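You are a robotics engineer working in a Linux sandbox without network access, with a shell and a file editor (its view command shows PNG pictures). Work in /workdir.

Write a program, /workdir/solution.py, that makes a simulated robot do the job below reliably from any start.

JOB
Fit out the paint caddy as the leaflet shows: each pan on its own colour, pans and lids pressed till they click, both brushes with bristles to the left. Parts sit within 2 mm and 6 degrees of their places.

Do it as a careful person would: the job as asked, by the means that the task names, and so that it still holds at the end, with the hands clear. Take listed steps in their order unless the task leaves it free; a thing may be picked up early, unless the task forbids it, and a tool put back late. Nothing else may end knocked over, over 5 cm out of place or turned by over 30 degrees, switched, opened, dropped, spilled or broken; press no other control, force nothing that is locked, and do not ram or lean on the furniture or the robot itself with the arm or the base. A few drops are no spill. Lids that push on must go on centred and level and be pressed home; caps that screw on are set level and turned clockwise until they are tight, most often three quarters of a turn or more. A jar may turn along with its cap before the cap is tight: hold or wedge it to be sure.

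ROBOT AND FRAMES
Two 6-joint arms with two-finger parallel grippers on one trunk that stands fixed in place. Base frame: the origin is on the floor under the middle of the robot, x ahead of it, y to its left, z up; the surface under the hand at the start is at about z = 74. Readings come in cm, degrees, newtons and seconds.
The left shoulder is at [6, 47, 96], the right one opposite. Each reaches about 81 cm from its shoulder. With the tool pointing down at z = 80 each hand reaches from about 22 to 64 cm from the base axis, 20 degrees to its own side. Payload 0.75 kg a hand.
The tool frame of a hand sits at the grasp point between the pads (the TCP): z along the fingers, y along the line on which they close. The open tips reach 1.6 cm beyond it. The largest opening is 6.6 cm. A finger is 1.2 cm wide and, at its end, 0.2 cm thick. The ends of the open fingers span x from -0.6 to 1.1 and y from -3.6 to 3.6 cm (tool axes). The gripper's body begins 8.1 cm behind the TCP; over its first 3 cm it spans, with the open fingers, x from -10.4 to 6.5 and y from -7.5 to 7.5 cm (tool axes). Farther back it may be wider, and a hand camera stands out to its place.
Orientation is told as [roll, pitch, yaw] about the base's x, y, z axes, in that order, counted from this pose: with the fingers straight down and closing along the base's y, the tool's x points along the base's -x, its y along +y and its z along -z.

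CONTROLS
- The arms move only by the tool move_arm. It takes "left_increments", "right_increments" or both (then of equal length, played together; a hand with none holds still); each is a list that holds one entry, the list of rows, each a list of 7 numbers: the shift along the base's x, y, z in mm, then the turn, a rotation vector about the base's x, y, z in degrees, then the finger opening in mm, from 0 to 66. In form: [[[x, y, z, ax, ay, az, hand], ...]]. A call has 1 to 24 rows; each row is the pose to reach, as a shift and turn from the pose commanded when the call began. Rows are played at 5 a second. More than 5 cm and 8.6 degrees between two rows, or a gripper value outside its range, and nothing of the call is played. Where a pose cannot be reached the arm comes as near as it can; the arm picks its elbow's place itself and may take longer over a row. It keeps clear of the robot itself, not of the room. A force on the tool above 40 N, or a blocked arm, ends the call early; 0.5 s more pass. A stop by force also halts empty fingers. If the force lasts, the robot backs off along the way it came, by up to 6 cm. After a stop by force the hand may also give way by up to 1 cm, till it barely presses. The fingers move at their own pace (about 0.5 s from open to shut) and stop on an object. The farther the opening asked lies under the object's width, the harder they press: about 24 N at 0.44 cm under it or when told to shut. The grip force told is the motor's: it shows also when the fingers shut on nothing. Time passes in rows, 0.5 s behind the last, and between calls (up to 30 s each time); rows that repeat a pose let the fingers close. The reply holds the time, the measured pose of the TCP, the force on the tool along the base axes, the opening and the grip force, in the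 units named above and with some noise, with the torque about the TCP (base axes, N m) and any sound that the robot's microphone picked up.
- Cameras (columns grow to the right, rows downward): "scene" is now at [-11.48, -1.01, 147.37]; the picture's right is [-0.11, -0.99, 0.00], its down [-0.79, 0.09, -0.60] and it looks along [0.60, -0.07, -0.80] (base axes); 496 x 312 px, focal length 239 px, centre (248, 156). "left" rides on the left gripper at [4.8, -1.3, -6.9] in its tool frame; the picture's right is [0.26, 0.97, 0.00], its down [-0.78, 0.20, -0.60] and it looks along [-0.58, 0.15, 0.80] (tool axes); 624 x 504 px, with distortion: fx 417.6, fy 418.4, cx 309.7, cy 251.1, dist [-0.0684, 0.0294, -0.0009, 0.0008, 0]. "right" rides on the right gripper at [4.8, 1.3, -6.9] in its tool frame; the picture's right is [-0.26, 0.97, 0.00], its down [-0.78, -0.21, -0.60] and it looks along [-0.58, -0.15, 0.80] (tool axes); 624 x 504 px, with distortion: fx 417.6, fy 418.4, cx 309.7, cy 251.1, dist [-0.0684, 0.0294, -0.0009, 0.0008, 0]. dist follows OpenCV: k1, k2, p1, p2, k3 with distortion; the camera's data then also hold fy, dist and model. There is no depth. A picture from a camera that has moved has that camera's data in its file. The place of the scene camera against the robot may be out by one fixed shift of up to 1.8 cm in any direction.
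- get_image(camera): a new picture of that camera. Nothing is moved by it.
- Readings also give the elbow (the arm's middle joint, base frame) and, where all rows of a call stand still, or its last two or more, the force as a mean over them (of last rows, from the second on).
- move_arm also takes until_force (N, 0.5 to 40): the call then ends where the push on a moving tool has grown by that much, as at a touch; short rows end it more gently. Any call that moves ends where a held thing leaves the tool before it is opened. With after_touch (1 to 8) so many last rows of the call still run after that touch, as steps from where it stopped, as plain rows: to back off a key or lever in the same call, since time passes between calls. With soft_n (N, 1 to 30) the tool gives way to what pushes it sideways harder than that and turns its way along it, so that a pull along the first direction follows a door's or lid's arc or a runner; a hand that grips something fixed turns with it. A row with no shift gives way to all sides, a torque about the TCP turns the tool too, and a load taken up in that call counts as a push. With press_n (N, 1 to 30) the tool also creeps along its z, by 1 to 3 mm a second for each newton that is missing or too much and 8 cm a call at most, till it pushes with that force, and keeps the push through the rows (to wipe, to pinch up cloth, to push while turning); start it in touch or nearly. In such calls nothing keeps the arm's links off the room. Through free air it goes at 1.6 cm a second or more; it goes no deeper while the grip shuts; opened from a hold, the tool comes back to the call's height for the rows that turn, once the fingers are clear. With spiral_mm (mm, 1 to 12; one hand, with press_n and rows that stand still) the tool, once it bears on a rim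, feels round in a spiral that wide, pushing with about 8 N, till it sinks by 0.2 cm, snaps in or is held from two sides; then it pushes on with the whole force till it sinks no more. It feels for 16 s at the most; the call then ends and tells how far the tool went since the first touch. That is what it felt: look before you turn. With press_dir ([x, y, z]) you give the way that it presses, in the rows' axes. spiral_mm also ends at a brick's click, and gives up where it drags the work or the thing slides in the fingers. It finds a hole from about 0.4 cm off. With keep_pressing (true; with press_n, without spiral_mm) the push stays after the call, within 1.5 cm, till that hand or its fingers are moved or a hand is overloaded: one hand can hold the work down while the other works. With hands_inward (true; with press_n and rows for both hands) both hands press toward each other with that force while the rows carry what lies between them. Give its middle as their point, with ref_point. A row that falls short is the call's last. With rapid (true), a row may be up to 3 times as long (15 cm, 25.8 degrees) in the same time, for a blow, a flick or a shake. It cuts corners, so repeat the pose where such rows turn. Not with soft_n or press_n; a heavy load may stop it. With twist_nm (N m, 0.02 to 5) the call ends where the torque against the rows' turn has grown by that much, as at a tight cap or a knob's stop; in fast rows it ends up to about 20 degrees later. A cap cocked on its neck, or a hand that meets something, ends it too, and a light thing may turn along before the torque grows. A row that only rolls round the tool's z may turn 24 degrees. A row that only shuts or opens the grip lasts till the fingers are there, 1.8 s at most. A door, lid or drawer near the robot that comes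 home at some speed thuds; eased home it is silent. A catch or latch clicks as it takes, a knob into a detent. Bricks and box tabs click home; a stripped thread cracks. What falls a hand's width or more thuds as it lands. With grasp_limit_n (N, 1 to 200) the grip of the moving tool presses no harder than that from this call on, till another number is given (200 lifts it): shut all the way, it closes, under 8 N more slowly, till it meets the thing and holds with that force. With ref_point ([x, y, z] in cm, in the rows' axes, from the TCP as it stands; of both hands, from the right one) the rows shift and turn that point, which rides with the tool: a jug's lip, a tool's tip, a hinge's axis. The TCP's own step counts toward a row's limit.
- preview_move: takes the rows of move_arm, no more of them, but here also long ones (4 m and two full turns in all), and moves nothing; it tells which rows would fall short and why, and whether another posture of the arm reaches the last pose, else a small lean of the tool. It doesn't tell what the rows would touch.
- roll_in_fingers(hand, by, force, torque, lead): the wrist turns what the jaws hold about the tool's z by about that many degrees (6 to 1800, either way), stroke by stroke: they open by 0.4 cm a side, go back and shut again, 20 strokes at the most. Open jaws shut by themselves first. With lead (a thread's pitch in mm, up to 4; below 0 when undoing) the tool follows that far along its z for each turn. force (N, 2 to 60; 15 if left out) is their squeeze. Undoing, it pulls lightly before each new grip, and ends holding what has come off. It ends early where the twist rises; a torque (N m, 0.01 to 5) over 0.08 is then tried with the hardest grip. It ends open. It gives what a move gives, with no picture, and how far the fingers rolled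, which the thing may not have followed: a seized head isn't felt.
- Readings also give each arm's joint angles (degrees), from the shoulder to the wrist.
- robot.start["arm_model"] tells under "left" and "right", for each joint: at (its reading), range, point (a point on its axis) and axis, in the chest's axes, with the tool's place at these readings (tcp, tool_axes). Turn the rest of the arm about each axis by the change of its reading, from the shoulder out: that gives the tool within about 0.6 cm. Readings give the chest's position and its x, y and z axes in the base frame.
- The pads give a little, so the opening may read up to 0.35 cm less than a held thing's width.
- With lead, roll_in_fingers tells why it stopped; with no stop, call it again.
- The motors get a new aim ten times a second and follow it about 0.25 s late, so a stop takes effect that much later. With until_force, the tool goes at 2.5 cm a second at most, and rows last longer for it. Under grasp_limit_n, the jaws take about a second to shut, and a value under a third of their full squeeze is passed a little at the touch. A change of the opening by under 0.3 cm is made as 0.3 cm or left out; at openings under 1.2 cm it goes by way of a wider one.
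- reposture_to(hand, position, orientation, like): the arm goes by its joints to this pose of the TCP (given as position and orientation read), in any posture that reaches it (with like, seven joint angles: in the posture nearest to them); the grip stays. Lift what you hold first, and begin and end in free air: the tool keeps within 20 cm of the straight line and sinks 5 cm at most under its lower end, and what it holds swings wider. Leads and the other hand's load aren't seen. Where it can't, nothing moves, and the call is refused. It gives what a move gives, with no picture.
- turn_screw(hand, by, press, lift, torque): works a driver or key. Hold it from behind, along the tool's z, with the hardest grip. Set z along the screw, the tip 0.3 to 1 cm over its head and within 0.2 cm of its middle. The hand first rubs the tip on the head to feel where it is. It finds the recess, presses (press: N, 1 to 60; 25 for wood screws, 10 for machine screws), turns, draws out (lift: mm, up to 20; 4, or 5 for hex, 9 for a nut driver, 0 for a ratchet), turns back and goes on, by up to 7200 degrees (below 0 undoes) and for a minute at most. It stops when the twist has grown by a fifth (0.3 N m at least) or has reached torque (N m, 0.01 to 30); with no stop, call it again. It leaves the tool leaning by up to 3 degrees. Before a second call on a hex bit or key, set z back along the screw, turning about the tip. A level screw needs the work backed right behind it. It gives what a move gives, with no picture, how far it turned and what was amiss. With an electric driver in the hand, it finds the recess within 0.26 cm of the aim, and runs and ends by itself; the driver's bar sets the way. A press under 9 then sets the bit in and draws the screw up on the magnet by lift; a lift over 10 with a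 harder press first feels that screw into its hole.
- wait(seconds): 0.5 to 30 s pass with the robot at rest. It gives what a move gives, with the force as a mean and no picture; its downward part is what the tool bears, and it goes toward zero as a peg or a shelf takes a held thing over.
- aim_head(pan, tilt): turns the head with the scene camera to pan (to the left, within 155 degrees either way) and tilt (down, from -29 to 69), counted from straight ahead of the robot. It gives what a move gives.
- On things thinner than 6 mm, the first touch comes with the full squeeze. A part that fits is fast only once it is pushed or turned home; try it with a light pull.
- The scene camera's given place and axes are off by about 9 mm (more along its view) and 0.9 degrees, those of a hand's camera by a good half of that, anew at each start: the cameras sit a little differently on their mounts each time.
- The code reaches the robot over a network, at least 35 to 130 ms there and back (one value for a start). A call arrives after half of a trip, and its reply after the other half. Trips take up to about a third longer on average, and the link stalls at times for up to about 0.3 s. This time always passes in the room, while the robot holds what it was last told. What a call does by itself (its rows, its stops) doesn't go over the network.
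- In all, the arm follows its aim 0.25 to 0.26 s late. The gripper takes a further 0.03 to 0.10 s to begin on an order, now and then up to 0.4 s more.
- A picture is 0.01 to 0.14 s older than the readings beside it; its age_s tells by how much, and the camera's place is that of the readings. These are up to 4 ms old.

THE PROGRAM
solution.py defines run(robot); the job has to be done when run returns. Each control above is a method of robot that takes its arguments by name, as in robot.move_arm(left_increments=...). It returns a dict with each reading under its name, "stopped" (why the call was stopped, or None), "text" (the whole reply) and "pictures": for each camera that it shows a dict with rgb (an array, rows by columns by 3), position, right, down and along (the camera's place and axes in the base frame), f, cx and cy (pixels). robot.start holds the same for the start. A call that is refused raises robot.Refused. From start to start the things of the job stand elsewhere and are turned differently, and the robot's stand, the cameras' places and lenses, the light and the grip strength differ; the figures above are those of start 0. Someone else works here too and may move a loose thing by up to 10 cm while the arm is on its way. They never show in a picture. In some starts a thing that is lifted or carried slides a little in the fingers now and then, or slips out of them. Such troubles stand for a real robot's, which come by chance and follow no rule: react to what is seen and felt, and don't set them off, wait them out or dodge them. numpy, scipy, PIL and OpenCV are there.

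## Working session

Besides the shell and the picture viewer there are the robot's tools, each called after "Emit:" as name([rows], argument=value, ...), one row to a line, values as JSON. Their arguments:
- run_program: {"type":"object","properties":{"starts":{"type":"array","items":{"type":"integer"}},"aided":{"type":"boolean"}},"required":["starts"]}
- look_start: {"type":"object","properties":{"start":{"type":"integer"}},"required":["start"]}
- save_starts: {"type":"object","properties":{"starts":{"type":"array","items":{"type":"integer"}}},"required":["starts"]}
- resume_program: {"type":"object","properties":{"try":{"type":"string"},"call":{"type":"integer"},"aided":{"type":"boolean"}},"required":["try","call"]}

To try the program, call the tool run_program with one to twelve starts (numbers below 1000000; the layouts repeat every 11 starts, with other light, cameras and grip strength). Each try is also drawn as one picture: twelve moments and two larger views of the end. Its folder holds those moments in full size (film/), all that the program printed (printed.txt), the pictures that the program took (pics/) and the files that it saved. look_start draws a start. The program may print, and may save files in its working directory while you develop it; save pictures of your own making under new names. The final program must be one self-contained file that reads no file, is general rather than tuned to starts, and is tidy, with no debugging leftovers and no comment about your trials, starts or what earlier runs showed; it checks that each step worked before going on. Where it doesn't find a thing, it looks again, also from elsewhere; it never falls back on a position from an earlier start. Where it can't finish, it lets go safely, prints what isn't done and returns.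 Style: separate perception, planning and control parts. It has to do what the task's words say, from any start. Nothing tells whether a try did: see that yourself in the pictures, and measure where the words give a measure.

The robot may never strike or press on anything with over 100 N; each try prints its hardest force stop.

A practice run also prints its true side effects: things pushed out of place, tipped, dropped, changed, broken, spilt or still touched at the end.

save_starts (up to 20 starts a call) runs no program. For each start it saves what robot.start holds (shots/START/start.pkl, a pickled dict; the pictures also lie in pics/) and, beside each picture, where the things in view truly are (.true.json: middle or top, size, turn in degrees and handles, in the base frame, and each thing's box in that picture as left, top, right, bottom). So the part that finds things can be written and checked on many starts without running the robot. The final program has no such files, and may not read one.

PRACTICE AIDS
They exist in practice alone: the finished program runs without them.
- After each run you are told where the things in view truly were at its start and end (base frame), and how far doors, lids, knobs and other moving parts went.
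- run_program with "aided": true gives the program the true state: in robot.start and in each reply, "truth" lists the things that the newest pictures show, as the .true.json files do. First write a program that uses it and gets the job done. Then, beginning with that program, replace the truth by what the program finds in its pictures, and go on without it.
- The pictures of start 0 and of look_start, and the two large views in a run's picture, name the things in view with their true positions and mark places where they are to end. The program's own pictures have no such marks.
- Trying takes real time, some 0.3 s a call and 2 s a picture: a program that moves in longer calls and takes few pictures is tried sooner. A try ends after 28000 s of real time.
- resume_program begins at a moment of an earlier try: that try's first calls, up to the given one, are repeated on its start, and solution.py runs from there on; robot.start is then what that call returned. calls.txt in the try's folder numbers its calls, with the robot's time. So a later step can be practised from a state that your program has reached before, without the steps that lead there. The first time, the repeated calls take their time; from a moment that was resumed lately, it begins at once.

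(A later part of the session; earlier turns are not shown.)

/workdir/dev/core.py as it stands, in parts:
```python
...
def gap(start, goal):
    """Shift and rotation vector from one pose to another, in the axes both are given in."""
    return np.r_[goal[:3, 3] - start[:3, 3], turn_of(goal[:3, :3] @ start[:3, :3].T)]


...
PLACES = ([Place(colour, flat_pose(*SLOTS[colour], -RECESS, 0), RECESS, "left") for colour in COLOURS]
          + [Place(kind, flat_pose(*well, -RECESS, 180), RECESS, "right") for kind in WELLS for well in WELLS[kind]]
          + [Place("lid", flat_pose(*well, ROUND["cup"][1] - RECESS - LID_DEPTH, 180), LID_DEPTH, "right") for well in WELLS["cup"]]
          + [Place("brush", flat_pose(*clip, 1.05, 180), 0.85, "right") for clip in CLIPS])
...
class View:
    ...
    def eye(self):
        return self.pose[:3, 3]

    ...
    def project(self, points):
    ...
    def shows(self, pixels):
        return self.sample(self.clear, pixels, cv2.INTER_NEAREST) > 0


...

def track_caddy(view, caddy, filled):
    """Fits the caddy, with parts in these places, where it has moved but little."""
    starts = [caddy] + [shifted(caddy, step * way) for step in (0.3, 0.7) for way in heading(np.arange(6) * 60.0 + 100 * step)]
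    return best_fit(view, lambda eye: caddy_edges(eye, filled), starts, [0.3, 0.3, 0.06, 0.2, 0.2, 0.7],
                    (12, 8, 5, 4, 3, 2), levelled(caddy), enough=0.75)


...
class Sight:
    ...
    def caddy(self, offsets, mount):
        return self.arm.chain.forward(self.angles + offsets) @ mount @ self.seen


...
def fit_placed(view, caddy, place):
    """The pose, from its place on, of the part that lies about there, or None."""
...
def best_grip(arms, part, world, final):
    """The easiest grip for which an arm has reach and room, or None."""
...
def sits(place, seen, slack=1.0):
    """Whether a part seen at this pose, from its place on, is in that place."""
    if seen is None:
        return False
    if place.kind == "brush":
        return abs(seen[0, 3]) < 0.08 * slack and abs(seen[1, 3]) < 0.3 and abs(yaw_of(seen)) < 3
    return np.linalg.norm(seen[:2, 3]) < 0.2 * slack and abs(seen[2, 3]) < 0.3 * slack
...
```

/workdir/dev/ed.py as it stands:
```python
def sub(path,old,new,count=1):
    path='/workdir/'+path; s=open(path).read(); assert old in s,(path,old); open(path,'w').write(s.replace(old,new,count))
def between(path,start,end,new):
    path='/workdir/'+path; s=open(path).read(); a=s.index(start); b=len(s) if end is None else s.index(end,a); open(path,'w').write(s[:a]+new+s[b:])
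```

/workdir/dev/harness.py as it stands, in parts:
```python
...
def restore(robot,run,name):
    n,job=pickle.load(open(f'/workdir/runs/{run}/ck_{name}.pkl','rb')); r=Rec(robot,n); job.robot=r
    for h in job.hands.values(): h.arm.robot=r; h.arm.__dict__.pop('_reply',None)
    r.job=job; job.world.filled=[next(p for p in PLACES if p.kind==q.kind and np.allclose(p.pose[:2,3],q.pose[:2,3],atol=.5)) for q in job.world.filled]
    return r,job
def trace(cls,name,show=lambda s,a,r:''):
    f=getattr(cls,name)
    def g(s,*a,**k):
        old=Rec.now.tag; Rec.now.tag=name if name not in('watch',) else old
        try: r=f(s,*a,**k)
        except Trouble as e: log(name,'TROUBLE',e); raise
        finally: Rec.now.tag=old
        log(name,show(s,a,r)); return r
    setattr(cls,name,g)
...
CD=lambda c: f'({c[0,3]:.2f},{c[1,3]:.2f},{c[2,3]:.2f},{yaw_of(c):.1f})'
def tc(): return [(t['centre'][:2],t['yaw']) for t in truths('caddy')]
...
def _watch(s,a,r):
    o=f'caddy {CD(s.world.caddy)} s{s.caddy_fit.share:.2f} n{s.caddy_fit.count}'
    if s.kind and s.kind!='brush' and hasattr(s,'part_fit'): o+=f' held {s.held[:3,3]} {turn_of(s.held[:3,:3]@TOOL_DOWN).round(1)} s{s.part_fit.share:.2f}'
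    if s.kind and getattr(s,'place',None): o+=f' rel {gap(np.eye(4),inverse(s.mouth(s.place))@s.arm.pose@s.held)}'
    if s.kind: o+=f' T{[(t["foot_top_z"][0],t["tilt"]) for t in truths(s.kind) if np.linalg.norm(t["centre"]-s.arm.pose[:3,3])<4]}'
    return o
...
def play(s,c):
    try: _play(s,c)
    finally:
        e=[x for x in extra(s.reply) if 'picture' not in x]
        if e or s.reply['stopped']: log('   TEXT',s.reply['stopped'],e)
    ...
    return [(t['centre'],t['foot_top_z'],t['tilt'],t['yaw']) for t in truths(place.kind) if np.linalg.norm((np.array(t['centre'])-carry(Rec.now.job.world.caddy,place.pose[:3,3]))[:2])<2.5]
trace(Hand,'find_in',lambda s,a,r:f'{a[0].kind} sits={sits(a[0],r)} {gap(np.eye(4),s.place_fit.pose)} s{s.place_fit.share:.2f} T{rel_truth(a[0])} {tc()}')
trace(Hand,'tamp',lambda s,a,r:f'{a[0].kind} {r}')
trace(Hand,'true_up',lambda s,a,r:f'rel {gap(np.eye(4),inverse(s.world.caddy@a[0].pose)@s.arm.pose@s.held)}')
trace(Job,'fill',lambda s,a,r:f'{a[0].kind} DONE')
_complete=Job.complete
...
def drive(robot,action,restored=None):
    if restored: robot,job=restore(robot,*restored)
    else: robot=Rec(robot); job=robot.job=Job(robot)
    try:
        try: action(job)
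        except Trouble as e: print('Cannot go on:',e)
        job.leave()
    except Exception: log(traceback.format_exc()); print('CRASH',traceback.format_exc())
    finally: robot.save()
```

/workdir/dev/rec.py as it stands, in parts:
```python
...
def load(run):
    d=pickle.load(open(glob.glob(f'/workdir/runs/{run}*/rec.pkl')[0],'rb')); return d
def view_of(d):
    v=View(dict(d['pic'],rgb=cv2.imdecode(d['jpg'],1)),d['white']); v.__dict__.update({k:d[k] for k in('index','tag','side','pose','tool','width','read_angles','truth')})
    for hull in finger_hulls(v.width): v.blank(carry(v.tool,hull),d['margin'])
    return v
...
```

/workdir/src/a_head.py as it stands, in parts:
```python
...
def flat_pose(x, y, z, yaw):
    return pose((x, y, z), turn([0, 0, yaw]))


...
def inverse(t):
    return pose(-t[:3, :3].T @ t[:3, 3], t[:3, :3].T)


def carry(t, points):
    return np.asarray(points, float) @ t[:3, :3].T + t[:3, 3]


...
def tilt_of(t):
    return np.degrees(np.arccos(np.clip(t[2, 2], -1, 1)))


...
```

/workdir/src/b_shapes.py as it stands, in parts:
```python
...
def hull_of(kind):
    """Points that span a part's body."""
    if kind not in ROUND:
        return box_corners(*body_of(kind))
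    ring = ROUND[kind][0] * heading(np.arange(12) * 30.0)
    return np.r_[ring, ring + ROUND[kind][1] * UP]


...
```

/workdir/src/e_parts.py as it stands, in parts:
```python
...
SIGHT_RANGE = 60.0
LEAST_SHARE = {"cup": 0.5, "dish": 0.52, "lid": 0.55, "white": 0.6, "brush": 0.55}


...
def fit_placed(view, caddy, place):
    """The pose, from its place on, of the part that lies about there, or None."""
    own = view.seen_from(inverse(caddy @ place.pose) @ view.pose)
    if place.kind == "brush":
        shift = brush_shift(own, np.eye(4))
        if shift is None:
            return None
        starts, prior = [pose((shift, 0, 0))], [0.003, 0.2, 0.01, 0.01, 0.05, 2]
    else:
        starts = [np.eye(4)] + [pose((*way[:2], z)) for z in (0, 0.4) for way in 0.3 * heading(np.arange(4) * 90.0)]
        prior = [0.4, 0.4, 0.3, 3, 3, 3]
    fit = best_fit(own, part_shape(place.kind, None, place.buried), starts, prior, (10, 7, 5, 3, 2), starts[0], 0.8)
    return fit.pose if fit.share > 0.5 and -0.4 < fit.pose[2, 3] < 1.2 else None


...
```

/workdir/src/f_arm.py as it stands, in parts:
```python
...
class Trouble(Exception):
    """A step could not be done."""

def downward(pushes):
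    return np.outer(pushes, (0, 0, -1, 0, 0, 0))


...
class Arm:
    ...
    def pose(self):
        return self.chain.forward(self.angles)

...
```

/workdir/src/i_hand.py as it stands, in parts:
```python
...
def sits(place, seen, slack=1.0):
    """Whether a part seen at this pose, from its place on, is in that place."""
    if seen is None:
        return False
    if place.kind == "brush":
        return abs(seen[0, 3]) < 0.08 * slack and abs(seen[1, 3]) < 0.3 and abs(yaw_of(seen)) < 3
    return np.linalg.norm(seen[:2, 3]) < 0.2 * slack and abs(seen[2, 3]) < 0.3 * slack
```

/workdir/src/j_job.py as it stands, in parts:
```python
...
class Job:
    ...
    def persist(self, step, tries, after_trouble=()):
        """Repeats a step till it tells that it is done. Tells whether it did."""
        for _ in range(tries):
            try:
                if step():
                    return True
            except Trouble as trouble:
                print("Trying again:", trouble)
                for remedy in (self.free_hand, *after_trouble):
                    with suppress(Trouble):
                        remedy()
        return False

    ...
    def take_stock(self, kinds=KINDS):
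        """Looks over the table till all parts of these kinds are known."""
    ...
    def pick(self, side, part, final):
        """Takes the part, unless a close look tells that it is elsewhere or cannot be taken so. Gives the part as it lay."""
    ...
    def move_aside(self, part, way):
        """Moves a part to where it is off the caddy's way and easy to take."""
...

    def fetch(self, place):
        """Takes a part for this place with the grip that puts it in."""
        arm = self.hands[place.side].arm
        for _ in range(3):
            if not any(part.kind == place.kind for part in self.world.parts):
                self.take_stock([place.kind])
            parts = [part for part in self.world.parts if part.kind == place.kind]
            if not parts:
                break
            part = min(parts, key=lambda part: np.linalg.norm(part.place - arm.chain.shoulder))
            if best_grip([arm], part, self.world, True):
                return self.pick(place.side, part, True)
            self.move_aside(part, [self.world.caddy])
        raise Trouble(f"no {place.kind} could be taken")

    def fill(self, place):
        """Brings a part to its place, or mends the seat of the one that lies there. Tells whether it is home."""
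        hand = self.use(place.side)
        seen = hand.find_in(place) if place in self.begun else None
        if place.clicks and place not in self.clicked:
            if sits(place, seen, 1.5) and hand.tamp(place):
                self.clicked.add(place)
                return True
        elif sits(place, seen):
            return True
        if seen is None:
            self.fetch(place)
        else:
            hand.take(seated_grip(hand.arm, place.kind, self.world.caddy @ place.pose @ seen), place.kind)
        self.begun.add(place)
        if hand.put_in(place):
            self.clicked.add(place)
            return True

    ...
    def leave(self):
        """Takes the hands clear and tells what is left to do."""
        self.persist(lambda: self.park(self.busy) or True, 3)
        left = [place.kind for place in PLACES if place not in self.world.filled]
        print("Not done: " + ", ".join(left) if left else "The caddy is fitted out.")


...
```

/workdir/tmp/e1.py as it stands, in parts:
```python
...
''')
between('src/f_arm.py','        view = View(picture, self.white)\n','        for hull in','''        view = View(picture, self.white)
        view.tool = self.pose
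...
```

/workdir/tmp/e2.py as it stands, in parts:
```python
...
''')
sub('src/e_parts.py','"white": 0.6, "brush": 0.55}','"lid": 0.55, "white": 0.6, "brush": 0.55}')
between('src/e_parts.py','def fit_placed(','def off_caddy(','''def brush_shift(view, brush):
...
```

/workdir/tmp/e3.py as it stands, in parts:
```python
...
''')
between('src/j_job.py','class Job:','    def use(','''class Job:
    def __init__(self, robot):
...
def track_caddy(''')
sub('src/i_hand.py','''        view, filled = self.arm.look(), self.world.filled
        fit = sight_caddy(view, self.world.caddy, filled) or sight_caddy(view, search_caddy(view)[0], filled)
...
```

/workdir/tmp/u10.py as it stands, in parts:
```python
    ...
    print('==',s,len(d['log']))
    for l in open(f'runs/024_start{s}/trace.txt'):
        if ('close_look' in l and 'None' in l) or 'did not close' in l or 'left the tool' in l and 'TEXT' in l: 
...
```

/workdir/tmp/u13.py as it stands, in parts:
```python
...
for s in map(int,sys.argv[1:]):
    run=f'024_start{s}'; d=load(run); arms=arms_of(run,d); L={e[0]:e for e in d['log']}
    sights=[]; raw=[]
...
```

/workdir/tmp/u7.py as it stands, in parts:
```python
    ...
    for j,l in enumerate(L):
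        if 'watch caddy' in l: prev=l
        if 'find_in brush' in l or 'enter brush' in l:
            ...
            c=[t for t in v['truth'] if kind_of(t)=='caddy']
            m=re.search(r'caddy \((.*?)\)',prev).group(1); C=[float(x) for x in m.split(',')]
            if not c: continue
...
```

```bash
cd /workdir && python --version && cat > tmp/e4.py <<'E'
import sys; sys.path.insert(0,'dev')
from ed import *
sub('src/f_arm.py','''def downward(''','''class Missing(Trouble):
    """A part shows nowhere, however it is looked for."""


def downward(''')
sub('src/j_job.py','''            except Trouble as trouble:
                print("Trying again:", trouble)
                for remedy''','''            except Missing as trouble:
                print("Giving up:", trouble)
                break
            except Trouble as trouble:
                print("Trying again:", trouble)
                for remedy''')
between('src/j_job.py','    def fetch(','    def fill(','''    def nearest(self, kind, arm):
        """The loose part of this kind that lies nearest to the arm."""
        for _ in range(2):
            if not any(part.kind == kind for part in self.world.parts):
                self.take_stock([kind])
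        parts = [part for part in self.world.parts if part.kind == kind]
        if not parts:
            raise Missing(f"no {kind} shows anywhere")
        return min(parts, key=lambda part: np.linalg.norm(part.place - arm.chain.shoulder))

    def fetch(self, place):
        """Takes a part for this place with the grip that puts it in, moving it first if it cannot be taken so."""
        arm = self.hands[place.side].arm
        for _ in range(3):
            part = self.nearest(place.kind, arm)
            if best_grip([arm], part, self.world, True):
                return self.pick(place.side, part, True)
            self.move_aside(part, [self.world.caddy])
        raise Trouble(f"the {place.kind} cannot be taken as it has to be")

''')
# harness
between('dev/harness.py','    r.job=job; job.world.filled','def trace(','''    same=lambda q: next(p for p in PLACES if p.kind==q.kind and np.allclose(p.pose[:2,3],q.pose[:2,3],atol=.5))
    r.job=job; job.world.filled=[same(q) for q in job.world.filled]; job.begun={same(q) for q in job.begun}; job.clicked={same(q) for q in job.clicked}
    return r,job
LAST={}
def keep(name):
    f=getattr(core,name)
    def g(*a,**k): LAST[name]=r=f(*a,**k); return r
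    setattr(core,name,g)
for _n in ('fit_held','track_caddy','best_fit','calibrate','brush_shift'): keep(_n)
''')
sub('dev/harness.py','''s{s.caddy_fit.share:.2f} n{s.caddy_fit.count}\'''','''s{LAST["track_caddy"].share:.2f} n{LAST["track_caddy"].count}\'''')
sub('dev/harness.py',''' and hasattr(s,'part_fit'): o''',''': o''')
sub('dev/harness.py','s{s.part_fit.share:.2f}','s{LAST["fit_held"].share:.2f}')
sub('dev/harness.py','{gap(np.eye(4),s.place_fit.pose)} s{s.place_fit.share:.2f}','{None if r is None else gap(np.eye(4),r)} s{LAST["best_fit"].share:.2f}')
sub('dev/harness.py',"if 'picture' not in x]","if 'picture' not in x and 'stops so far' not in x]")
sub('dev/harness.py',"""lambda s,a,r:f'rel {gap(np.eye(4),inverse(s.world.caddy@a[0].pose)@s.arm.pose@s.held)}')
trace(Job,'fill',lambda s,a,r:f'{a[0].kind} DONE')""","""lambda s,a,r:f'shift {LAST["brush_shift"]} rel {gap(np.eye(4),inverse(s.world.caddy@a[0].pose)@s.arm.pose@s.held)}')
trace(Job,'fill',lambda s,a,r:f'{a[0].kind} {r}')
trace(Job,'gather_sights',lambda s,a,r:f'{a[0]} n{len(a[2])} cost {r.cost:.0f} split {r.split} {CD(r.last)} truth {tc()} {r.offsets.ravel()}')""")
sub('dev/harness.py',"""        try: action(job)
        except Trouble as e: print('Cannot go on:',e)
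        job.leave()
""","""        action(job)
        job.leave()
""")
E
python tmp/e4.py; ./build.sh; cat > tmp/u14.py <<'E'
import sys; sys.path.insert(0,'dev')
from rec import *; from dbg import *
import re,collections
last={}
_b=core.best_fit
def bf(*a,**k): last['f']=r=_b(*a,**k); return r
core.best_fit=bf
for s in map(int,sys.argv[1:]):
    d=load(f'024_start{s}'); V={v['index']:v for v in d['views']}
    filled=[]; res=collections.defaultdict(list)
    for l in open(f'runs/024_start{s}/trace.txt'):
        if 'watch caddy' in l: prev=l
        if 'DONE' in l:
            i=int(l[1:l.index(']')]); k=l.split()[2]
            place=next(p for p in PLACES if p.kind==k and p not in filled); filled.append(place)
            if i not in V: continue
            C=[float(x) for x in re.search(r'caddy \((.*?)\)',prev).group(1).split(',')]
            v=view_of(V[i]); c=track_caddy(v,flat_pose(*C),filled).pose
            r=fit_placed(v,c,place); res['own'].append((k[:3],r is not None and bool(sits(place,r)),round(last['f'].share,2)))
            # the next place, still empty
            for nxt in PLACES[PLACES.index(place)+1:][:2]:
                if not v.shows(v.project(carry(c@nxt.pose,hull_of(nxt.kind)[:]*(.7,.7,1)))).all() and nxt.kind!='brush': continue
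                if nxt.kind=='brush' and k!='brush': continue
                last.clear(); r=fit_placed(v,c,nxt); res['empty'].append((nxt.kind[:3],r is not None,round(last['f'].share,2) if last else None)+((gap(np.eye(4),r)[:3],) if r is not None else ()))
    print(s,'own',[x for x in res['own'] if not x[1] or x[2]<.72]); print('   empty',len(res['empty']),[x for x in res['empty'] if x[1] or (x[2] or 0)>.42])
E
(python tmp/u14.py 33 34 35 36 37 > tmp/o1.txt 2>&1 &  python tmp/u14.py 38 39 40 42 43 > tmp/o2.txt 2>&1; wait); cat tmp/o1.txt tmp/o2.txt | sed 's/np.float64//g'
```

```text
Python 3.13.15
33 own [('bru', False, (0.83)), ('bru', False, (0.8))]
   empty 25 [('yel', True, (0.56), array([-0.34,  0.12, -0.04])), ('ora', True, (0.58), array([-0.34,  0.12, -0.02])), ('red', True, (0.56), array([-0.6 ,  0.13,  0.18])), ('red', True, (0.6), array([-0.44, -0.11,  0.26])), ('pin', True, (0.6), array([-0.39, -0.14, -0.25])), ('pin', True, (0.62), array([-0.33, -0.14, -0.05])), ('pur', True, (0.56), array([-0.6 ,  0.12,  0.18])), ('pur', True, (0.6), array([-0.36, -0.13,  0.05])), ('tea', True, (0.62), array([-0.47, -0.13,  0.32])), ('gre', True, (0.56), array([-0.59,  0.1 ,  0.16])), ('gol', True, (0.58), array([-0.35,  0.11, -0.06])), ('bro', True, (0.56), array([-0.62,  0.11,  0.18])), ('bro', True, (0.6), array([-0.43,  0.09,  0.26])), ('bla', True, (0.56), array([-0.61,  0.1 ,  0.2 ])), ('bla', True, (0.62), array([-0.37, -0.13,  0.06])), ('cup', False, (0.44)), ('lid', False, (0.45)), ('lid', False, (0.45)), ('lid', True, (0.65), array([-0.09, -0.36, -0.27]))]
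34 own [('bru', False, (0.9)), ('bru', False, (0.8))]
   empty 27 [('yel', True, (0.58), array([-0.38, -0.33,  0.23])), ('ora', True, (0.6), array([-0.39,  0.1 ,  0.26])), ('red', True, (0.62), array([-0.36,  0.1 ,  0.28])), ('pin', True, (0.6), array([-0.36, -0.15, -0.19])), ('pin', True, (0.65), array([-0.36, -0.15,  0.2 ])), ('pur', True, (0.72), array([-0.37,  0.1 ,  0.31])), ('tea', True, (0.58), array([-0.38,  0.09,  0.28])), ('gre', True, (0.6), array([-0.39, -0.14,  0.3 ])), ('gol', True, (0.58), array([-0.37,  0.1 ,  0.25])), ('bro', True, (0.56), array([-0.53,  0.1 ,  0.15])), ('bro', True, (0.8), array([-0.35, -0.37,  0.27])), ('bla', True, (0.62), array([-0.32, -0.13,  0.04])), ('lid', False, (0.52)), ('lid', False, (0.49))]
35 own [('bru', False, (0.88)), ('bru', False, (0.81))]
   empty 25 [('yel', True, (0.56), array([-0.37,  0.09, -0.01])), ('ora', False, (0.48)), ('red', True, (0.56), array([-0.37,  0.07,  0.04])), ('pin', True, (0.56), array([-0.38, -0.29, -0.28])), ('pin', True, (0.54), array([-0.34,  0.1 , -0.05])), ('pur', True, (0.56), array([-0.6 ,  0.1 ,  0.17])), ('pur', True, (0.62), array([-0.41,  0.09,  0.27])), ('tea', True, (0.62), array([-0.38, -0.18, -0.01])), ('gre', True, (0.56), array([-0.59,  0.07,  0.11])), ('gre', True, (0.56), array([-0.37,  0.06,  0.06])), ('gol', True, (0.56), array([-0.35,  0.07,  0.  ])), ('bro', True, (0.56), array([-0.59,  0.08,  0.18])), ('bro', True, (0.52), array([-0.37,  0.05,  0.09])), ('bla', True, (0.56), array([-0.59,  0.08,  0.19])), ('bla', True, (0.52), array([-0.38,  0.07,  0.08])), ('cup', False, (0.43)), ('lid', True, (0.54), array([0.11, 0.24, 0.04])), ('lid', False, (0.45)), ('lid', True, (0.51), array([-0.45, -0.02,  0.4 ]))]
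36 own [('whi', True, (0.69)), ('bru', False, (0.76))]
   empty 27 [('yel', True, (0.56), array([-0.36,  0.11,  0.04])), ('ora', False, (0.48)), ('ora', True, (0.73), array([-0.36, -0.34,  0.09])), ('red', True, (0.54), array([-0.57,  0.11,  0.13])), ('pin', True, (0.54), array([-0.46,  0.13, -0.35])), ('pin', True, (0.54), array([-0.35,  0.09, -0.02])), ('pur', True, (0.56), array([-0.58,  0.1 ,  0.11])), ('pur', True, (0.73), array([-0.36,  0.08,  0.17])), ('tea', False, (0.5)), ('gre', True, (0.56), array([-0.58,  0.1 ,  0.15])), ('gre', True, (0.54), array([-0.36,  0.08,  0.09])), ('gol', False, (0.46)), ('gol', True, (0.56), array([-0.35,  0.09,  0.06])), ('bro', True, (0.56), array([-0.55,  0.1 ,  0.13])), ('bro', True, (0.69), array([-0.39,  0.07,  0.23])), ('bla', True, (0.58), array([-0.55,  0.1 ,  0.12])), ('bla', True, (0.69), array([-0.39, -0.35,  0.15])), ('lid', True, (0.51), array([-0.32, -0.35,  0.1 ]))]
37 own [('bru', False, (0.73)), ('bru', False, (0.76))]
   empty 24 [('yel', True, (0.6), array([-0.4 , -0.13,  0.25])), ('ora', True, (0.58), array([-0.34,  0.09,  0.06])), ('red', False, (0.44)), ('red', True, (0.62), array([-0.4 , -0.14,  0.29])), ('pin', True, (0.6), array([-0.37, -0.17, -0.21])), ('pin', True, (0.58), array([-0.32,  0.09, -0.01])), ('pur', True, (0.54), array([-0.55,  0.09,  0.11])), ('pur', True, (0.6), array([-0.34, -0.15,  0.09])), ('tea', True, (0.58), array([-0.34,  0.1 ,  0.06])), ('gre', False, (0.48)), ('gre', True, (0.6), array([-0.41,  0.08,  0.3 ])), ('gol', True, (0.56), array([-0.41,  0.09,  0.28])), ('bro', True, (0.58), array([-0.55,  0.1 ,  0.14])), ('bro', True, (0.65), array([-0.39,  0.08,  0.23])), ('bla', True, (0.56), array([-0.56,  0.09,  0.16])), ('bla', True, (0.58), array([-0.41,  0.06,  0.3 ])), ('lid', True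, (0.53), array([0.14, 0.31, 0.03])), ('lid', True, (0.51), array([-0.3 , -0.18, -0.  ])), ('lid', True, (0.59), array([-0.26, -0.29, -0.28]))]
38 own [('bru', False, (0.85)), ('bru', False, (0.83))]
   empty 27 [('yel', True, (0.58), array([-0.35,  0.11, -0.04])), ('ora', True, (0.58), array([-0.35,  0.09, -0.02])), ('red', True, (0.63), array([-0.36, -0.15,  0.02])), ('pin', True, (0.6), array([-0.39, -0.16, -0.24])), ('pin', True, (0.6), array([-0.34, -0.16, -0.05])), ('pur', True, (0.58), array([-0.38, -0.14,  0.1 ])), ('tea', True, (0.73), array([-0.38, -0.16,  0.07])), ('gre', True, (0.79), array([-0.38, -0.13,  0.1 ])), ('gol', True, (0.56), array([-0.35,  0.1 ,  0.  ])), ('bro', False, (0.5)), ('bro', True, (0.56), array([-0.37,  0.06,  0.13])), ('bla', True, (0.54), array([-0.38,  0.06,  0.12])), ('lid', False, (0.46)), ('lid', False, (0.48)), ('lid', True, (0.54), array([-0.18, -0.34, -0.23]))]
39 own [('bru', False, (0.8))]
   empty 23 [('yel', True, (0.58), array([-0.36,  0.09,  0.01])), ('ora', False, (0.48)), ('ora', True, (0.58), array([-0.35, -0.32,  0.02])), ('red', False, (0.46)), ('pin', True, (0.56), array([-0.34,  0.04,  0.01])), ('pur', False, (0.48)), ('pur', True, (0.52), array([-0.37,  0.05,  0.15])), ('tea', True, (0.54), array([-0.37,  0.06,  0.1 ])), ('gre', False, (0.5)), ('gre', True, (0.54), array([-0.38,  0.07,  0.09])), ('gol', False, (0.44)), ('gol', True, (0.56), array([-0.36,  0.05,  0.05])), ('bro', False, (0.5)), ('bla', True, (0.54), array([-0.38,  0.05,  0.12])), ('lid', False, (0.46)), ('lid', False, (0.48))]
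40 own [('bru', False, (0.87)), ('bru', False, (0.78))]
   empty 27 [('yel', True, (0.6), array([-0.42, -0.12,  0.24])), ('ora', True, (0.71), array([-0.39, -0.12,  0.25])), ('red', True, (0.75), array([-0.35, -0.13,  0.21])), ('pin', True, (0.6), array([-0.37, -0.15, -0.19])), ('pin', True, (0.62), array([-0.32, -0.13,  0.04])), ('pur', True, (0.75), array([-0.35, -0.14,  0.23])), ('tea', True, (0.63), array([-0.41, -0.12,  0.31])), ('gre', True, (0.69), array([-0.38,  0.12,  0.25])), ('gol', True, (0.77), array([-0.35, -0.13,  0.19])), ('bro', False, (0.44)), ('bro', True, (0.69), array([-0.37, -0.33,  0.23])), ('bla', True, (0.56), array([-0.54,  0.11,  0.15])), ('bla', True, (0.71), array([-0.38, -0.13,  0.25])), ('lid', False, (0.49)), ('lid', False, (0.46)), ('lid', True, (0.52), array([-0.25, -0.28, -0.06]))]
42 own [('bru', False, (0.91)), ('bru', False, (0.79))]
   empty 26 [('yel', True, (0.56), array([-0.36,  0.1 , -0.04])), ('ora', False, (0.5)), ('ora', True, (0.6), array([-0.41, -0.15,  0.22])), ('red', False, (0.5)), ('red', True, (0.62), array([-0.41,  0.12,  0.2 ])), ('pin', True, (0.58), array([-0.39, -0.15, -0.26])), ('pin', True, (0.6), array([-0.33, -0.13, -0.05])), ('pur', True, (0.56), array([-0.6 ,  0.12,  0.17])), ('pur', True, (0.65), array([-0.41, -0.14,  0.25])), ('tea', True, (0.62), array([-0.44, -0.14,  0.26])), ('gre', True, (0.56), array([-0.6 ,  0.1 ,  0.17])), ('gre', True, (0.6), array([-0.42, -0.14,  0.22])), ('gol', False, (0.46)), ('gol', True, (0.56), array([-0.34,  0.11, -0.03])), ('bro', True, (0.56), array([-0.6 ,  0.11,  0.19])), ('bro', True, (0.6), array([-0.43, -0.15,  0.23])), ('bla', True, (0.56), array([-0.6 ,  0.11,  0.18])), ('bla', True, (0.56), array([-0.56,  0.08,  0.2 ])), ('lid', False, (0.44)), ('lid', False, (0.47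))]
43 own [('bru', False, (0.83)), ('bru', False, (0.79))]
   empty 8 [('ora', True, (0.62), array([-0.32, -0.09, -0.01])), ('red', True, (0.62), array([-0.63, -0.07,  0.29])), ('lid', False, (0.49)), ('lid', False, (0.57))]
```

```bash
cd /workdir && python - <<'E'
s=open('tmp/u14.py').read()
s=s.replace("res['own'].append((k[:3],r is not None and bool(sits(place,r)),round(last['f'].share,2)))","print('own',k if k not in COLOURS[1:] else 'pan',round(last['f'].share,2),last['f'].count)")
a=s.index("res['empty'].append"); b=s.index('\n',a)
s=s[:a]+"last and print('empty%d'%(PLACES.index(nxt)-PLACES.index(place)),nxt.kind if nxt.kind not in COLOURS[1:] else 'pan',round(last['f'].share,2),last['f'].count)\n"
open('tmp/u15.py','w').write(s)
E
(python tmp/u15.py 33 34 35 36 37 > tmp/o1.txt 2>&1 &  python tmp/u15.py 38 39 40 42 43 > tmp/o2.txt 2>&1; wait); cat tmp/o1.txt tmp/o2.txt | python -c "
import sys,collections
D=collections.defaultdict(list)
for l in sys.stdin:
    a=l.split(); D[a[0],a[1]].append((float(a[2]),int(a[3])))
for k in sorted(D): v=sorted(D[k]); print(k,len(v),v[:5],v[len(v)//2],v[-5:])
"; grep -h "find_in" runs/024_*/trace.txt | grep -v brush | grep "sits=False" | cut -c1-200
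```

```text
('empty1', 'brush') 10 [(0.0, 0), (0.0, 0), (0.0, 0), (0.0, 0), (0.0, 0)] (0.02, 47) [(0.02, 47), (0.06, 51), (0.06, 51), (0.07, 45), (0.09, 47)]
('empty1', 'dish') 8 [(0.23, 100), (0.25, 101), (0.25, 102), (0.27, 101), (0.31, 100)] (0.31, 100) [(0.27, 101), (0.31, 100), (0.33, 100), (0.33, 101), (0.38, 101)]
('empty1', 'lid') 10 [(0.39, 51), (0.39, 51), (0.41, 51), (0.42, 50), (0.42, 50)] (0.45, 51) [(0.45, 51), (0.45, 51), (0.46, 50), (0.48, 50), (0.51, 51)]
('empty1', 'pan') 87 [(0.38, 52), (0.5, 52), (0.52, 52), (0.52, 52), (0.52, 52)] (0.6, 52) [(0.75, 52), (0.75, 52), (0.77, 52), (0.79, 52), (0.8, 40)]
('empty2', 'cup') 18 [(0.21, 96), (0.21, 107), (0.22, 108), (0.23, 101), (0.23, 108)] (0.33, 93) [(0.35, 94), (0.38, 107), (0.4, 108), (0.43, 103), (0.44, 94)]
('empty2', 'dish') 17 [(0.14, 100), (0.18, 100), (0.18, 101), (0.19, 100), (0.19, 100)] (0.24, 100) [(0.28, 101), (0.29, 101), (0.29, 102), (0.32, 102), (0.33, 100)]
('empty2', 'lid') 20 [(0.39, 46), (0.44, 45), (0.45, 44), (0.46, 46), (0.46, 46)] (0.51, 45) [(0.54, 46), (0.54, 46), (0.57, 46), (0.59, 44), (0.65, 46)]
('empty2', 'pan') 69 [(0.35, 52), (0.35, 52), (0.38, 52), (0.38, 52), (0.38, 52)] (0.5, 52) [(0.6, 52), (0.6, 52), (0.6, 52), (0.6, 52), (0.62, 52)]
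('own', 'brush') 19 [(0.73, 63), (0.76, 62), (0.76, 66), (0.78, 59), (0.79, 56)] (0.81, 63) [(0.87, 61), (0.88, 60), (0.89, 63), (0.9, 50), (0.91, 53)]
('own', 'cup') 20 [(0.93, 94), (0.94, 94), (0.94, 94), (0.96, 94), (0.96, 94)] (0.98, 94) [(0.99, 94), (0.99, 94), (0.99, 94), (0.99, 94), (0.99, 94)]
('own', 'dish') 20 [(0.87, 94), (0.89, 93), (0.91, 93), (0.92, 92), (0.92, 93)] (0.96, 92) [(0.97, 92), (0.97, 93), (0.97, 93), (0.99, 94), (1.0, 92)]
('own', 'lid') 19 [(0.87, 45), (0.87, 46), (0.91, 45), (0.91, 45), (0.91, 45)] (0.95, 44) [(0.98, 45), (0.98, 46), (0.98, 46), (1.0, 45), (1.0, 45)]
('own', 'pan') 96 [(0.98, 52), (1.0, 40), (1.0, 40), (1.0, 40), (1.0, 40)] (1.0, 40) [(1.0, 52), (1.0, 52), (1.0, 52), (1.0, 52), (1.0, 52)]
('own', 'white') 9 [(0.69, 48), (0.83, 48), (0.88, 48), (0.9, 48), (0.92, 48)] (0.92, 48) [(0.92, 48), (0.94, 48), (0.96, 48), (0.96, 48), (1.0, 48)]
[464] find_in lid sits=False [ 0.21 -0.05  0.15  0.21 -0.62 -0.  ] s0.98 T[] [([35.0, 2.2], -88.0)]
```

```bash
cd /workdir && grep -h "find_in" runs/024_*/trace.txt | grep -E "dish|cup|lid" | python -c "
import sys,re,numpy as np,collections
np.set_printoptions(precision=2,suppress=True)
D=collections.defaultdict(list)
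for l in sys.stdin: D[l.split()[2]].append(np.array(re.search(r'sits=\w+ \[(.*?)\]',l).group(1).split(),float))
for k,v in D.items(): v=np.array(v); print(k,v.mean(0),np.abs(v).max(0))
"; cat > tmp/e5.py <<'E'
import sys; sys.path.insert(0,'dev')
from ed import *
sub('src/e_parts.py','''(10, 7, 5, 3, 2), starts[0], 0.8)
    return fit.pose if fit.share > 0.5 and -0.4 < fit.pose[2, 3] < 1.2 else None''','''(10, 7, 5, 3, 2), starts[0], 0.88)
    return fit.pose if fit.share > LEAST_SHARE_PLACED.get(place.kind, 0.85) and -0.4 < fit.pose[2, 3] < 1.2 else None''')
sub('src/e_parts.py','''"brush": 0.55}
''','''"brush": 0.55}                # 0.7 for the rest
LEAST_SHARE_PLACED = {"cup": 0.64, "dish": 0.58, "lid": 0.73, "white": 0.62, "brush": 0.45}    # 0.85 for the rest
''')
sub('src/i_hand.py','and abs(seen[2, 3]) < 0.3 * slack','and abs(seen[2, 3]) < 0.3 * slack and tilt_of(seen) < 4 * slack')
E
python tmp/e5.py; ./build.sh; cat dev/driver_full.py; cp dev/driver_full.py solution.py
```

```text
dish [-0.01 -0.    0.03 -0.13 -0.05  0.  ] [0.09 0.02 0.07 0.42 0.46 0.  ]
cup [ 0.01 -0.   -0.12 -0.01  0.24  0.  ] [0.06 0.09 0.23 1.3  0.82 0.  ]
lid [ 0.02  0.   -0.    0.05 -0.15  0.  ] [0.21 0.05 0.15 0.67 0.69 0.01]
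import sys; sys.path.insert(0,'/workdir/dev')
from harness import *
def run(robot):
    drive(robot,lambda job: job.work())
```

Emit:
run_program(starts=[41,36], aided=true)

```text
start 41: the program ran to its end; ended at 801 s after 487 calls; force stops 1, the hardest at 42 N; side effects: none; picture: runs/025_start41/film.png
truly, at the start (base frame, cm): paint caddy middle [60.4, 2.0, 75.6], turned -88.0 degrees; steel water cup middle [41.3, -19.9, 75.8], turned 157.0 degrees; china mixing dish middle [52.3, -21.1, 74.9], turned 46.0 degrees; pocket brush middle [70.1, -30.9, 76.0], turned -178.0 degrees; steel water cup middle [43.0, -8.5, 75.8], turned 121.0 degrees; china mixing dish middle [41.0, -29.6, 74.9], turned -77.0 degrees; pocket brush middle [74.5, -30.7, 76.0], turned -178.0 degrees; white paint pan middle [48.8, 42.8, 74.8], turned 46.0 degrees; yellow paint pan middle [42.1, 33.9, 74.8], turned 111.0 degrees; orange paint pan middle [59.6, 29.0, 74.8], turned 102.0 degrees; red paint pan middle [46.2, 14.4, 74.8], turned -139.0 degrees; pink paint pan middle [61.1, 44.3, 74.8], turned 155.0 degrees; purple paint pan middle [37.1, 23.0, 74.8], turned -134.0 degrees; blue paint pan middle [47.7, 23.1, 74.8], turned -171.0 degrees; teal paint pan middle [66.3, 39.6, 74.8], turned -112.0 degrees; green paint pan middle [52.6, 22.9, 74.8], turned -106.0 degrees
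truly, at the end (base frame, cm): paint caddy middle [33.4, 2.7, 75.6], turned -89.0 degrees; steel water cup middle [39.4, -9.4, 77.1], turned 159.0 degrees; china mixing dish middle [32.0, -9.5, 76.2], turned 63.0 degrees; pocket brush middle [28.7, 8.1, 76.9], turned -180.0 degrees; steel water cup middle [39.3, -3.6, 77.1], turned 165.0 degrees; china mixing dish middle [31.9, -3.7, 76.2], turned 17.0 degrees; pocket brush middle [25.7, 8.1, 76.9], turned -179.0 degrees; white paint pan middle [39.1, 16.2, 76.1], turned -89.0 degrees; yellow paint pan middle [39.2, 13.3, 76.1], turned 91.0 degrees; orange paint pan middle [39.2, 10.4, 76.1], turned 91.0 degrees; red paint pan middle [39.3, 7.5, 76.1], turned -89.0 degrees; pink paint pan middle [39.3, 4.6, 76.1], turned 91.0 degrees; purple paint pan middle [39.4, 1.7, 76.1], turned 91.0 degrees; blue paint pan middle [33.1, 16.0, 76.1], turned 91.0 degrees; teal paint pan middle [33.2, 13.1, 76.1], turned -89.0 degrees; green paint pan middle [33.2, 10.2, 76.1], turned -89.0 degrees
Trying again: the right arm was stopped in row 10 (right hand): the force on the tool passed its limit at 42 N (the readings are from after the stop); the commanded pose is now the measured one
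The caddy is fitted out.

start 36: the program ran to its end; ended at 940 s after 551 calls; force stops 0; side effects: none; picture: runs/025_start36/film.png
truly, at the start (base frame, cm): paint caddy middle [45.3, 10.9, 75.6], turned 35.0 degrees; steel water cup middle [47.5, -21.3, 75.8], turned 13.0 degrees; china mixing dish middle [58.8, -32.5, 74.9], turned 148.0 degrees; pocket brush middle [67.6, -14.2, 76.0], turned 149.0 degrees; steel water cup middle [36.8, -25.4, 75.8], turned -4.0 degrees; china mixing dish middle [30.5, -25.3, 74.9], turned 157.0 degrees; pocket brush middle [71.4, -16.4, 76.0], turned 149.0 degrees; white paint pan middle [54.9, 53.5, 74.8], turned -126.0 degrees; yellow paint pan middle [37.0, 41.2, 74.8], turned -53.0 degrees; orange paint pan middle [68.3, 40.6, 74.8], turned 175.0 degrees; red paint pan middle [47.4, 34.2, 74.8], turned 3.0 degrees; pink paint pan middle [72.3, 47.4, 74.8], turned -71.0 degrees; purple paint pan middle [32.3, 30.6, 74.8], turned 5.0 degrees; blue paint pan middle [53.5, 35.0, 74.8], turned 144.0 degrees; teal paint pan middle [55.6, 41.2, 74.8], turned -141.0 degrees; green paint pan middle [40.8, 36.0, 74.8], turned 53.0 degrees
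truly, at the end (base frame, cm): paint caddy middle [33.6, 2.7, 75.6], turned -86.0 degrees; china mixing dish middle [32.7, -9.6, 76.2], turned 180.0 degrees; pocket brush middle [28.6, 8.0, 76.9], turned -176.0 degrees; china mixing dish middle [32.3, -3.8, 76.2], turned -123.0 degrees; pocket brush middle [25.7, 7.7, 76.9], turned -176.0 degrees; white paint pan middle [38.7, 16.4, 76.1], turned 94.0 degrees; yellow paint pan middle [38.9, 13.5, 76.1], turned -86.0 degrees; orange paint pan middle [39.1, 10.6, 76.1], turned 94.0 degrees; red paint pan middle [39.2, 7.7, 76.1], turned -86.0 degrees; pink paint pan middle [39.4, 4.8, 76.1], turned -86.0 degrees; purple paint pan middle [39.6, 1.9, 76.1], turned -86.0 degrees; blue paint pan middle [32.7, 16.0, 76.1], turned 95.0 degrees; teal paint pan middle [32.9, 13.1, 76.1], turned 94.0 degrees; green paint pan middle [33.1, 10.2, 76.1], turned -86.0 degrees; gold paint pan middle [33.3, 7.3, 76.1], turned -86.0 degrees; brown paint pan middle [33.5, 4.4, 76.1], turned -86.0 degrees
Trying again: the left arm was stopped in row 10 (left hand): the arm was blocked; the commanded pose is now the measured one
The caddy is fitted out.
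```

```bash
cd /workdir; cat > dev/brief.sh <<'E'
#!/bin/bash
# usage: brief.sh RUN
cd /workdir
for d in runs/$1*/; do echo -n "$(basename $d): "; grep -E "\] (press|enter|tamp|set_down|drag|find_in|true_up) " $d/trace.txt | awk '{ if($3=="TROUBLE") printf "[!%s]",$2; else if($2=="press") printf "%s", ($4=="True"?"C":"p"); else if($2=="enter") printf "%s ", ($(NF-2)=="True"?"":"x"); else if($2=="tamp") printf "T%s ",($4=="True"?"":"x"); else if($2=="set_down") printf "s "; else if($2=="drag") printf "D "; else if($2=="find_in") printf "%s ",($4=="sits=True"?".":"?") }'; echo; done
E
chmod +x dev/brief.sh; dev/brief.sh 025; grep -h gather runs/025*/trace.txt | cut -c1-220; grep -B6 -A6 "TROUBLE" runs/025_start41/trace.txt | cut -c1-240 | head -30; grep -B6 -A6 "TEXT stopped" runs/025_start36/trace.txt | cut -c1-240 | head -30; grep -h -E "brush" runs/025*/trace.txt | cut -c1-200; grep -h true_up runs/025*/trace.txt
```

```text
025_start36: s s [!drag]D D C C s C C s C C C C C C C C p . p . p . p . C C p ? p ? p . p ? p . . . . . . . 
025_start41: s s D D C C C C C C C s C C s C C C p . p . p . p . C p ? [!tamp]. T p . p . . . . . . . 
[17] gather_sights left n6 cost 31 split 0 (46.00,10.78,75.80,34.9) truth [([45.3, 10.9], 35.0)] [ 0.    0.22 -0.14 -0.2  -1.67  2.39]
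[32] gather_sights right n13 cost 44 split 0 (45.90,10.74,75.80,34.6) truth [([45.3, 10.9], 35.0)] [ 0.15  0.22 -0.14 -0.2  -1.67  2.37 -0.48 -0.03 -0.27  0.78 -0.53 -4.45]
[37] gather_sights left n15 cost 53 split 0 (45.84,10.78,75.80,34.7) truth [([45.3, 10.9], 35.0)] [ 0.22  0.17 -0.04 -0.24 -1.72  2.53 -0.41 -0.03 -0.27  0.78 -0.53 -4.46]
[18] gather_sights left n6 cost 16 split 0 (61.40,1.80,75.80,-88.1) truth [([60.4, 2.0], -88.0)] [-0.58 -0.22  0.41  1.76 -3.23 -1.6 ]
[33] gather_sights right n13 cost 24 split 0 (60.90,1.18,75.80,-88.7) truth [([60.4, 2.0], -88.0)] [ 0.03 -0.21  0.41  1.77 -3.23 -1.59 -1.68 -0.31  0.33  2.06  0.6   1.75]
[38] gather_sights left n15 cost 38 split 0 (60.90,1.18,75.80,-88.6) truth [([60.4, 2.0], -88.0)] [ 0.07 -0.03  0.12  1.81 -3.14 -1.5  -1.68 -0.31  0.34  2.06  0.6   1.74]
[419] watch caddy (33.89,2.38,75.87,-89.3) s0.77 n191 held [ 0.44 -0.03  1.1 ] [ 1.2 11.4 -0.3] s0.84 rel [ 0.17  0.14 -0.3  -1.39 10.97  0.85] T[]
[419] enter lid [1. 0.] True sunk 0.30
[422] fill lid None
[423] watch caddy (33.92,2.40,75.86,-89.5) s0.69 n547
[423] find_in lid sits=False [ 0.22  0.16  0.17 -0.78  0.78 -0.02] s0.74 T[] [([33.4, 2.7], -89.0)]
[427]    TEXT stopped in row 10 (right hand): the force on the tool passed its limit at 42 N (the readings are from after the stop); the commanded pose is now the measured one ['stopped in row 10 (right hand): the force on the tool passed i
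[427] tamp TROUBLE the right arm was stopped in row 10 (right hand): the force on the tool passed its limit at 42 N (the readings are from after the stop); the commanded pose is now the measured one
[427] fill TROUBLE the right arm was stopped in row 10 (right hand): the force on the tool passed its limit at 42 N (the readings are from after the stop); the commanded pose is now the measured one
[429] sight (33.96,2.42,75.80,-89.7) truth [([33.4, 2.7], -89.0)]
[431] watch caddy (33.91,2.41,75.86,-89.5) s0.70 n542
[431] find_in lid sits=True [-0.02  0.09  0.12 -0.12  0.08  0.  ] s0.95 T[] [([33.4, 2.7], -89.0)]
[436]    TEXT None ['heard: snap']
[439] tamp lid True
[439] fill lid True
[81] take lid w4.51 lean 0 skew 0 off [-0.05  0.   -0.12]
[86] set_down lid(27.0,-19.5) s1.00 d60
[88] close_look lid(54.1,-10.5) s0.98 d49 -> lid(54.1,-10.3) s0.90 d18
[91] take lid w4.6 lean 15 skew 0 off [0.03 0.   0.04]
[96] set_down lid(54.1,-27.1) s1.00 d60
[99] sight (45.84,10.76,75.80,34.8) truth [([45.3, 10.9], 35.0)]
[105]    TEXT stopped in row 10 (left hand): the arm was blocked; the commanded pose is now the measured one ['stopped in row 10 (left hand): the arm was blocked; the commanded pose is now the measured one']
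[108] drag TROUBLE the left arm was stopped in row 10 (left hand): the arm was blocked; the commanded pose is now the measured one
[110] sight (38.40,2.85,75.80,-50.8) truth [([37.9, 3.0], -50.0)]
[112] sight (38.33,2.80,75.80,-50.7) truth [([37.9, 3.0], -50.0)]
[123] drag left got (34.40,2.42,75.80,-85.9)
[124] sight (34.44,2.45,75.80,-82.4) truth [([34.0, 2.6], -82.0)]
[126] sight (34.42,2.43,75.80,-82.5) truth [([34.0, 2.6], -82.0)]
[53] survey left 13 parts; off [('cup', -2), ('brush', -1), ('dish', -2), ('lid', -2)]
[76] inspect [ 66. -16.] -> ['brush(68.1,-14.2) s0.88 d25']
[436] close_look brush(68.1,-14.2) s0.88 d25 -> brush(68.1,-14.2) s0.80 d18
[441] take brush w0.99 lean 36 skew 0.0 off [-0.03  0.    0.  ]
[449] enter brush [0. 0.] True sunk 0.71
[452] fill brush None
[454] find_in brush sits=False [ 0.09 -0.04  0.    0.    0.   -0.12] s0.83 T[([28.7, 8.0, 76.9], [76.1, 77.7], 90, -176.0)] [([33.6, 2.7], -86.0)]
[457] take brush w0.99 lean 8 skew 0.0 off [0.01 0.   0.05]
[468] enter brush [0. 0.] True sunk 0.85
[471] fill brush None
[472] find_in brush sits=False [ 0.11 -0.06 -0.    0.    0.   -0.08] s0.83 T[([28.7, 8.0, 76.9], [76.1, 77.7], 90, -176.0)] [([33.6, 2.7], -86.0)]
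[476] take brush w0.99 lean 8 skew 0.0 off [0.08 0.   0.02]
[488] enter brush [0. 0.] True sunk 0.84
[491] fill brush None
[492] find_in brush sits=True [ 0.07  0.02  0.   -0.    0.    0.25] s0.83 T[([28.6, 8.0, 76.9], [76.1, 77.7], 90, -176.0)] [([33.6, 2.7], -86.0)]
[492] fill brush True
[496] inspect [ 72. -16.] -> ['brush(71.9,-16.6) s0.99 d26']
[496] close_look brush(71.9,-16.4) s0.93 d26 -> brush(71.9,-16.6) s0.99 d26
[503] take brush w0.99 lean 44 skew 0.0 off [ 0.15  0.   -0.  ]
[515] enter brush [0. 0.] True sunk 0.75
[518] fill brush None
[520] find_in brush sits=False [ 0.09  0.07 -0.    0.    0.   -0.45] s0.81 T[([25.5, 7.8, 76.9], [76.1, 77.7], 90, -177.0)] [([33.6, 2.7], -86.0)]
[523] take brush w0.99 lean 8 skew 0.0 off [0.06 0.   0.05]
[534] enter brush [0. 0.] True sunk 0.86
[537] fill brush None
[538] find_in brush sits=True [-0.01 -0.07  0.    0.    0.   -0.09] s0.80 T[([25.7, 7.7, 76.9], [76.1, 77.7], 90, -176.0)] [([33.6, 2.7], -86.0)]
[538] fill brush True
[548] find_in brush sits=True [ 0.07  0.05  0.   -0.    0.    0.77] s0.90 T[([28.6, 8.0, 76.9], [76.1, 77.7], 90, -176.0)] [([33.6, 2.7], -86.0)]
[550] find_in brush sits=True [ 0.01 -0.03 -0.    0.    0.   -0.  ] s0.81 T[([28.6, 8.0, 76.9], [76.1, 77.7], 90, -176.0), ([25.7, 7.7, 76.9], [76.1, 77.7], 90, -176.0)] [([33.6, 2.7], -86.0)]
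[56] survey left 13 parts; off [('dish', -2), ('cup', -1), ('brush', -2), ('lid', -2)]
[441] close_look brush(70.2,-31.9) s0.97 d21 -> brush(70.1,-31.9) s0.82 d17
[445] take brush w1.0 lean 27 skew 0.0 off [ 0.07  0.   -0.05]
[452] enter brush [0. 0.] True sunk 0.85
[455] fill brush None
[456] find_in brush sits=True [-0.05  0.   -0.   -0.    0.   -0.12] s0.88 T[([28.7, 8.1, 76.9], [76.1, 77.7], 90, -180.0)] [([33.4, 2.7], -89.0)]
[456] fill brush True
[458] close_look brush(74.6,-31.7) s0.97 d19 -> brush(74.2,-32.0) s0.91 d16
[461] take brush w1.0 lean 39 skew 0.0 off [-0.    0.    0.11]
[470] enter brush [0. 0.] True sunk 0.82
[473] fill brush None
[474] find_in brush sits=True [ 0.03  0.02 -0.    0.    0.   -0.32] s0.80 T[([28.7, 8.1, 76.9], [76.1, 77.7], 90, -180.0), ([25.7, 8.1, 76.9], [76.1, 77.7], 90, -179.0)] [([33.4, 2.7], -89.0)]
[474] fill brush True
[484] find_in brush sits=True [-0.05  0.01 -0.   -0.    0.   -0.12] s0.79 T[([28.7, 8.1, 76.9], [76.1, 77.7], 90, -180.0)] [([33.4, 2.7], -89.0)]
[486] find_in brush sits=True [ 0.05  0.02 -0.    0.    0.   -0.4 ] s0.85 T[([28.7, 8.1, 76.9], [76.1, 77.7], 90, -180.0), ([25.7, 8.1, 76.9], [76.1, 77.7], 90, -179.0)] [([33.4, 2.7], -89.0)]
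[449] true_up shift -0.4499999999999982 rel [ 0.04 -0.07  0.14 -1.12 -0.91  0.09]
[468] true_up shift -0.22999999999999798 rel [ 0.04 -0.06  0.   -0.45 -0.66 -0.16]
[488] true_up shift -0.30999999999999805 rel [ 0.05  0.    0.01 -0.24 -0.58 -0.03]
[515] true_up shift -0.28999999999999804 rel [ 0.01  0.02  0.1  -0.56 -0.64 -0.34]
[534] true_up shift -0.22999999999999798 rel [-0.03 -0.05 -0.01 -0.23 -0.48 -0.23]
[452] true_up shift -0.009999999999997797 rel [-0.01  0.    0.    0.    0.    0.  ]
[470] true_up shift -0.06999999999999786 rel [ 0.03  0.03  0.03  0.01 -0.1   0.1 ]
```

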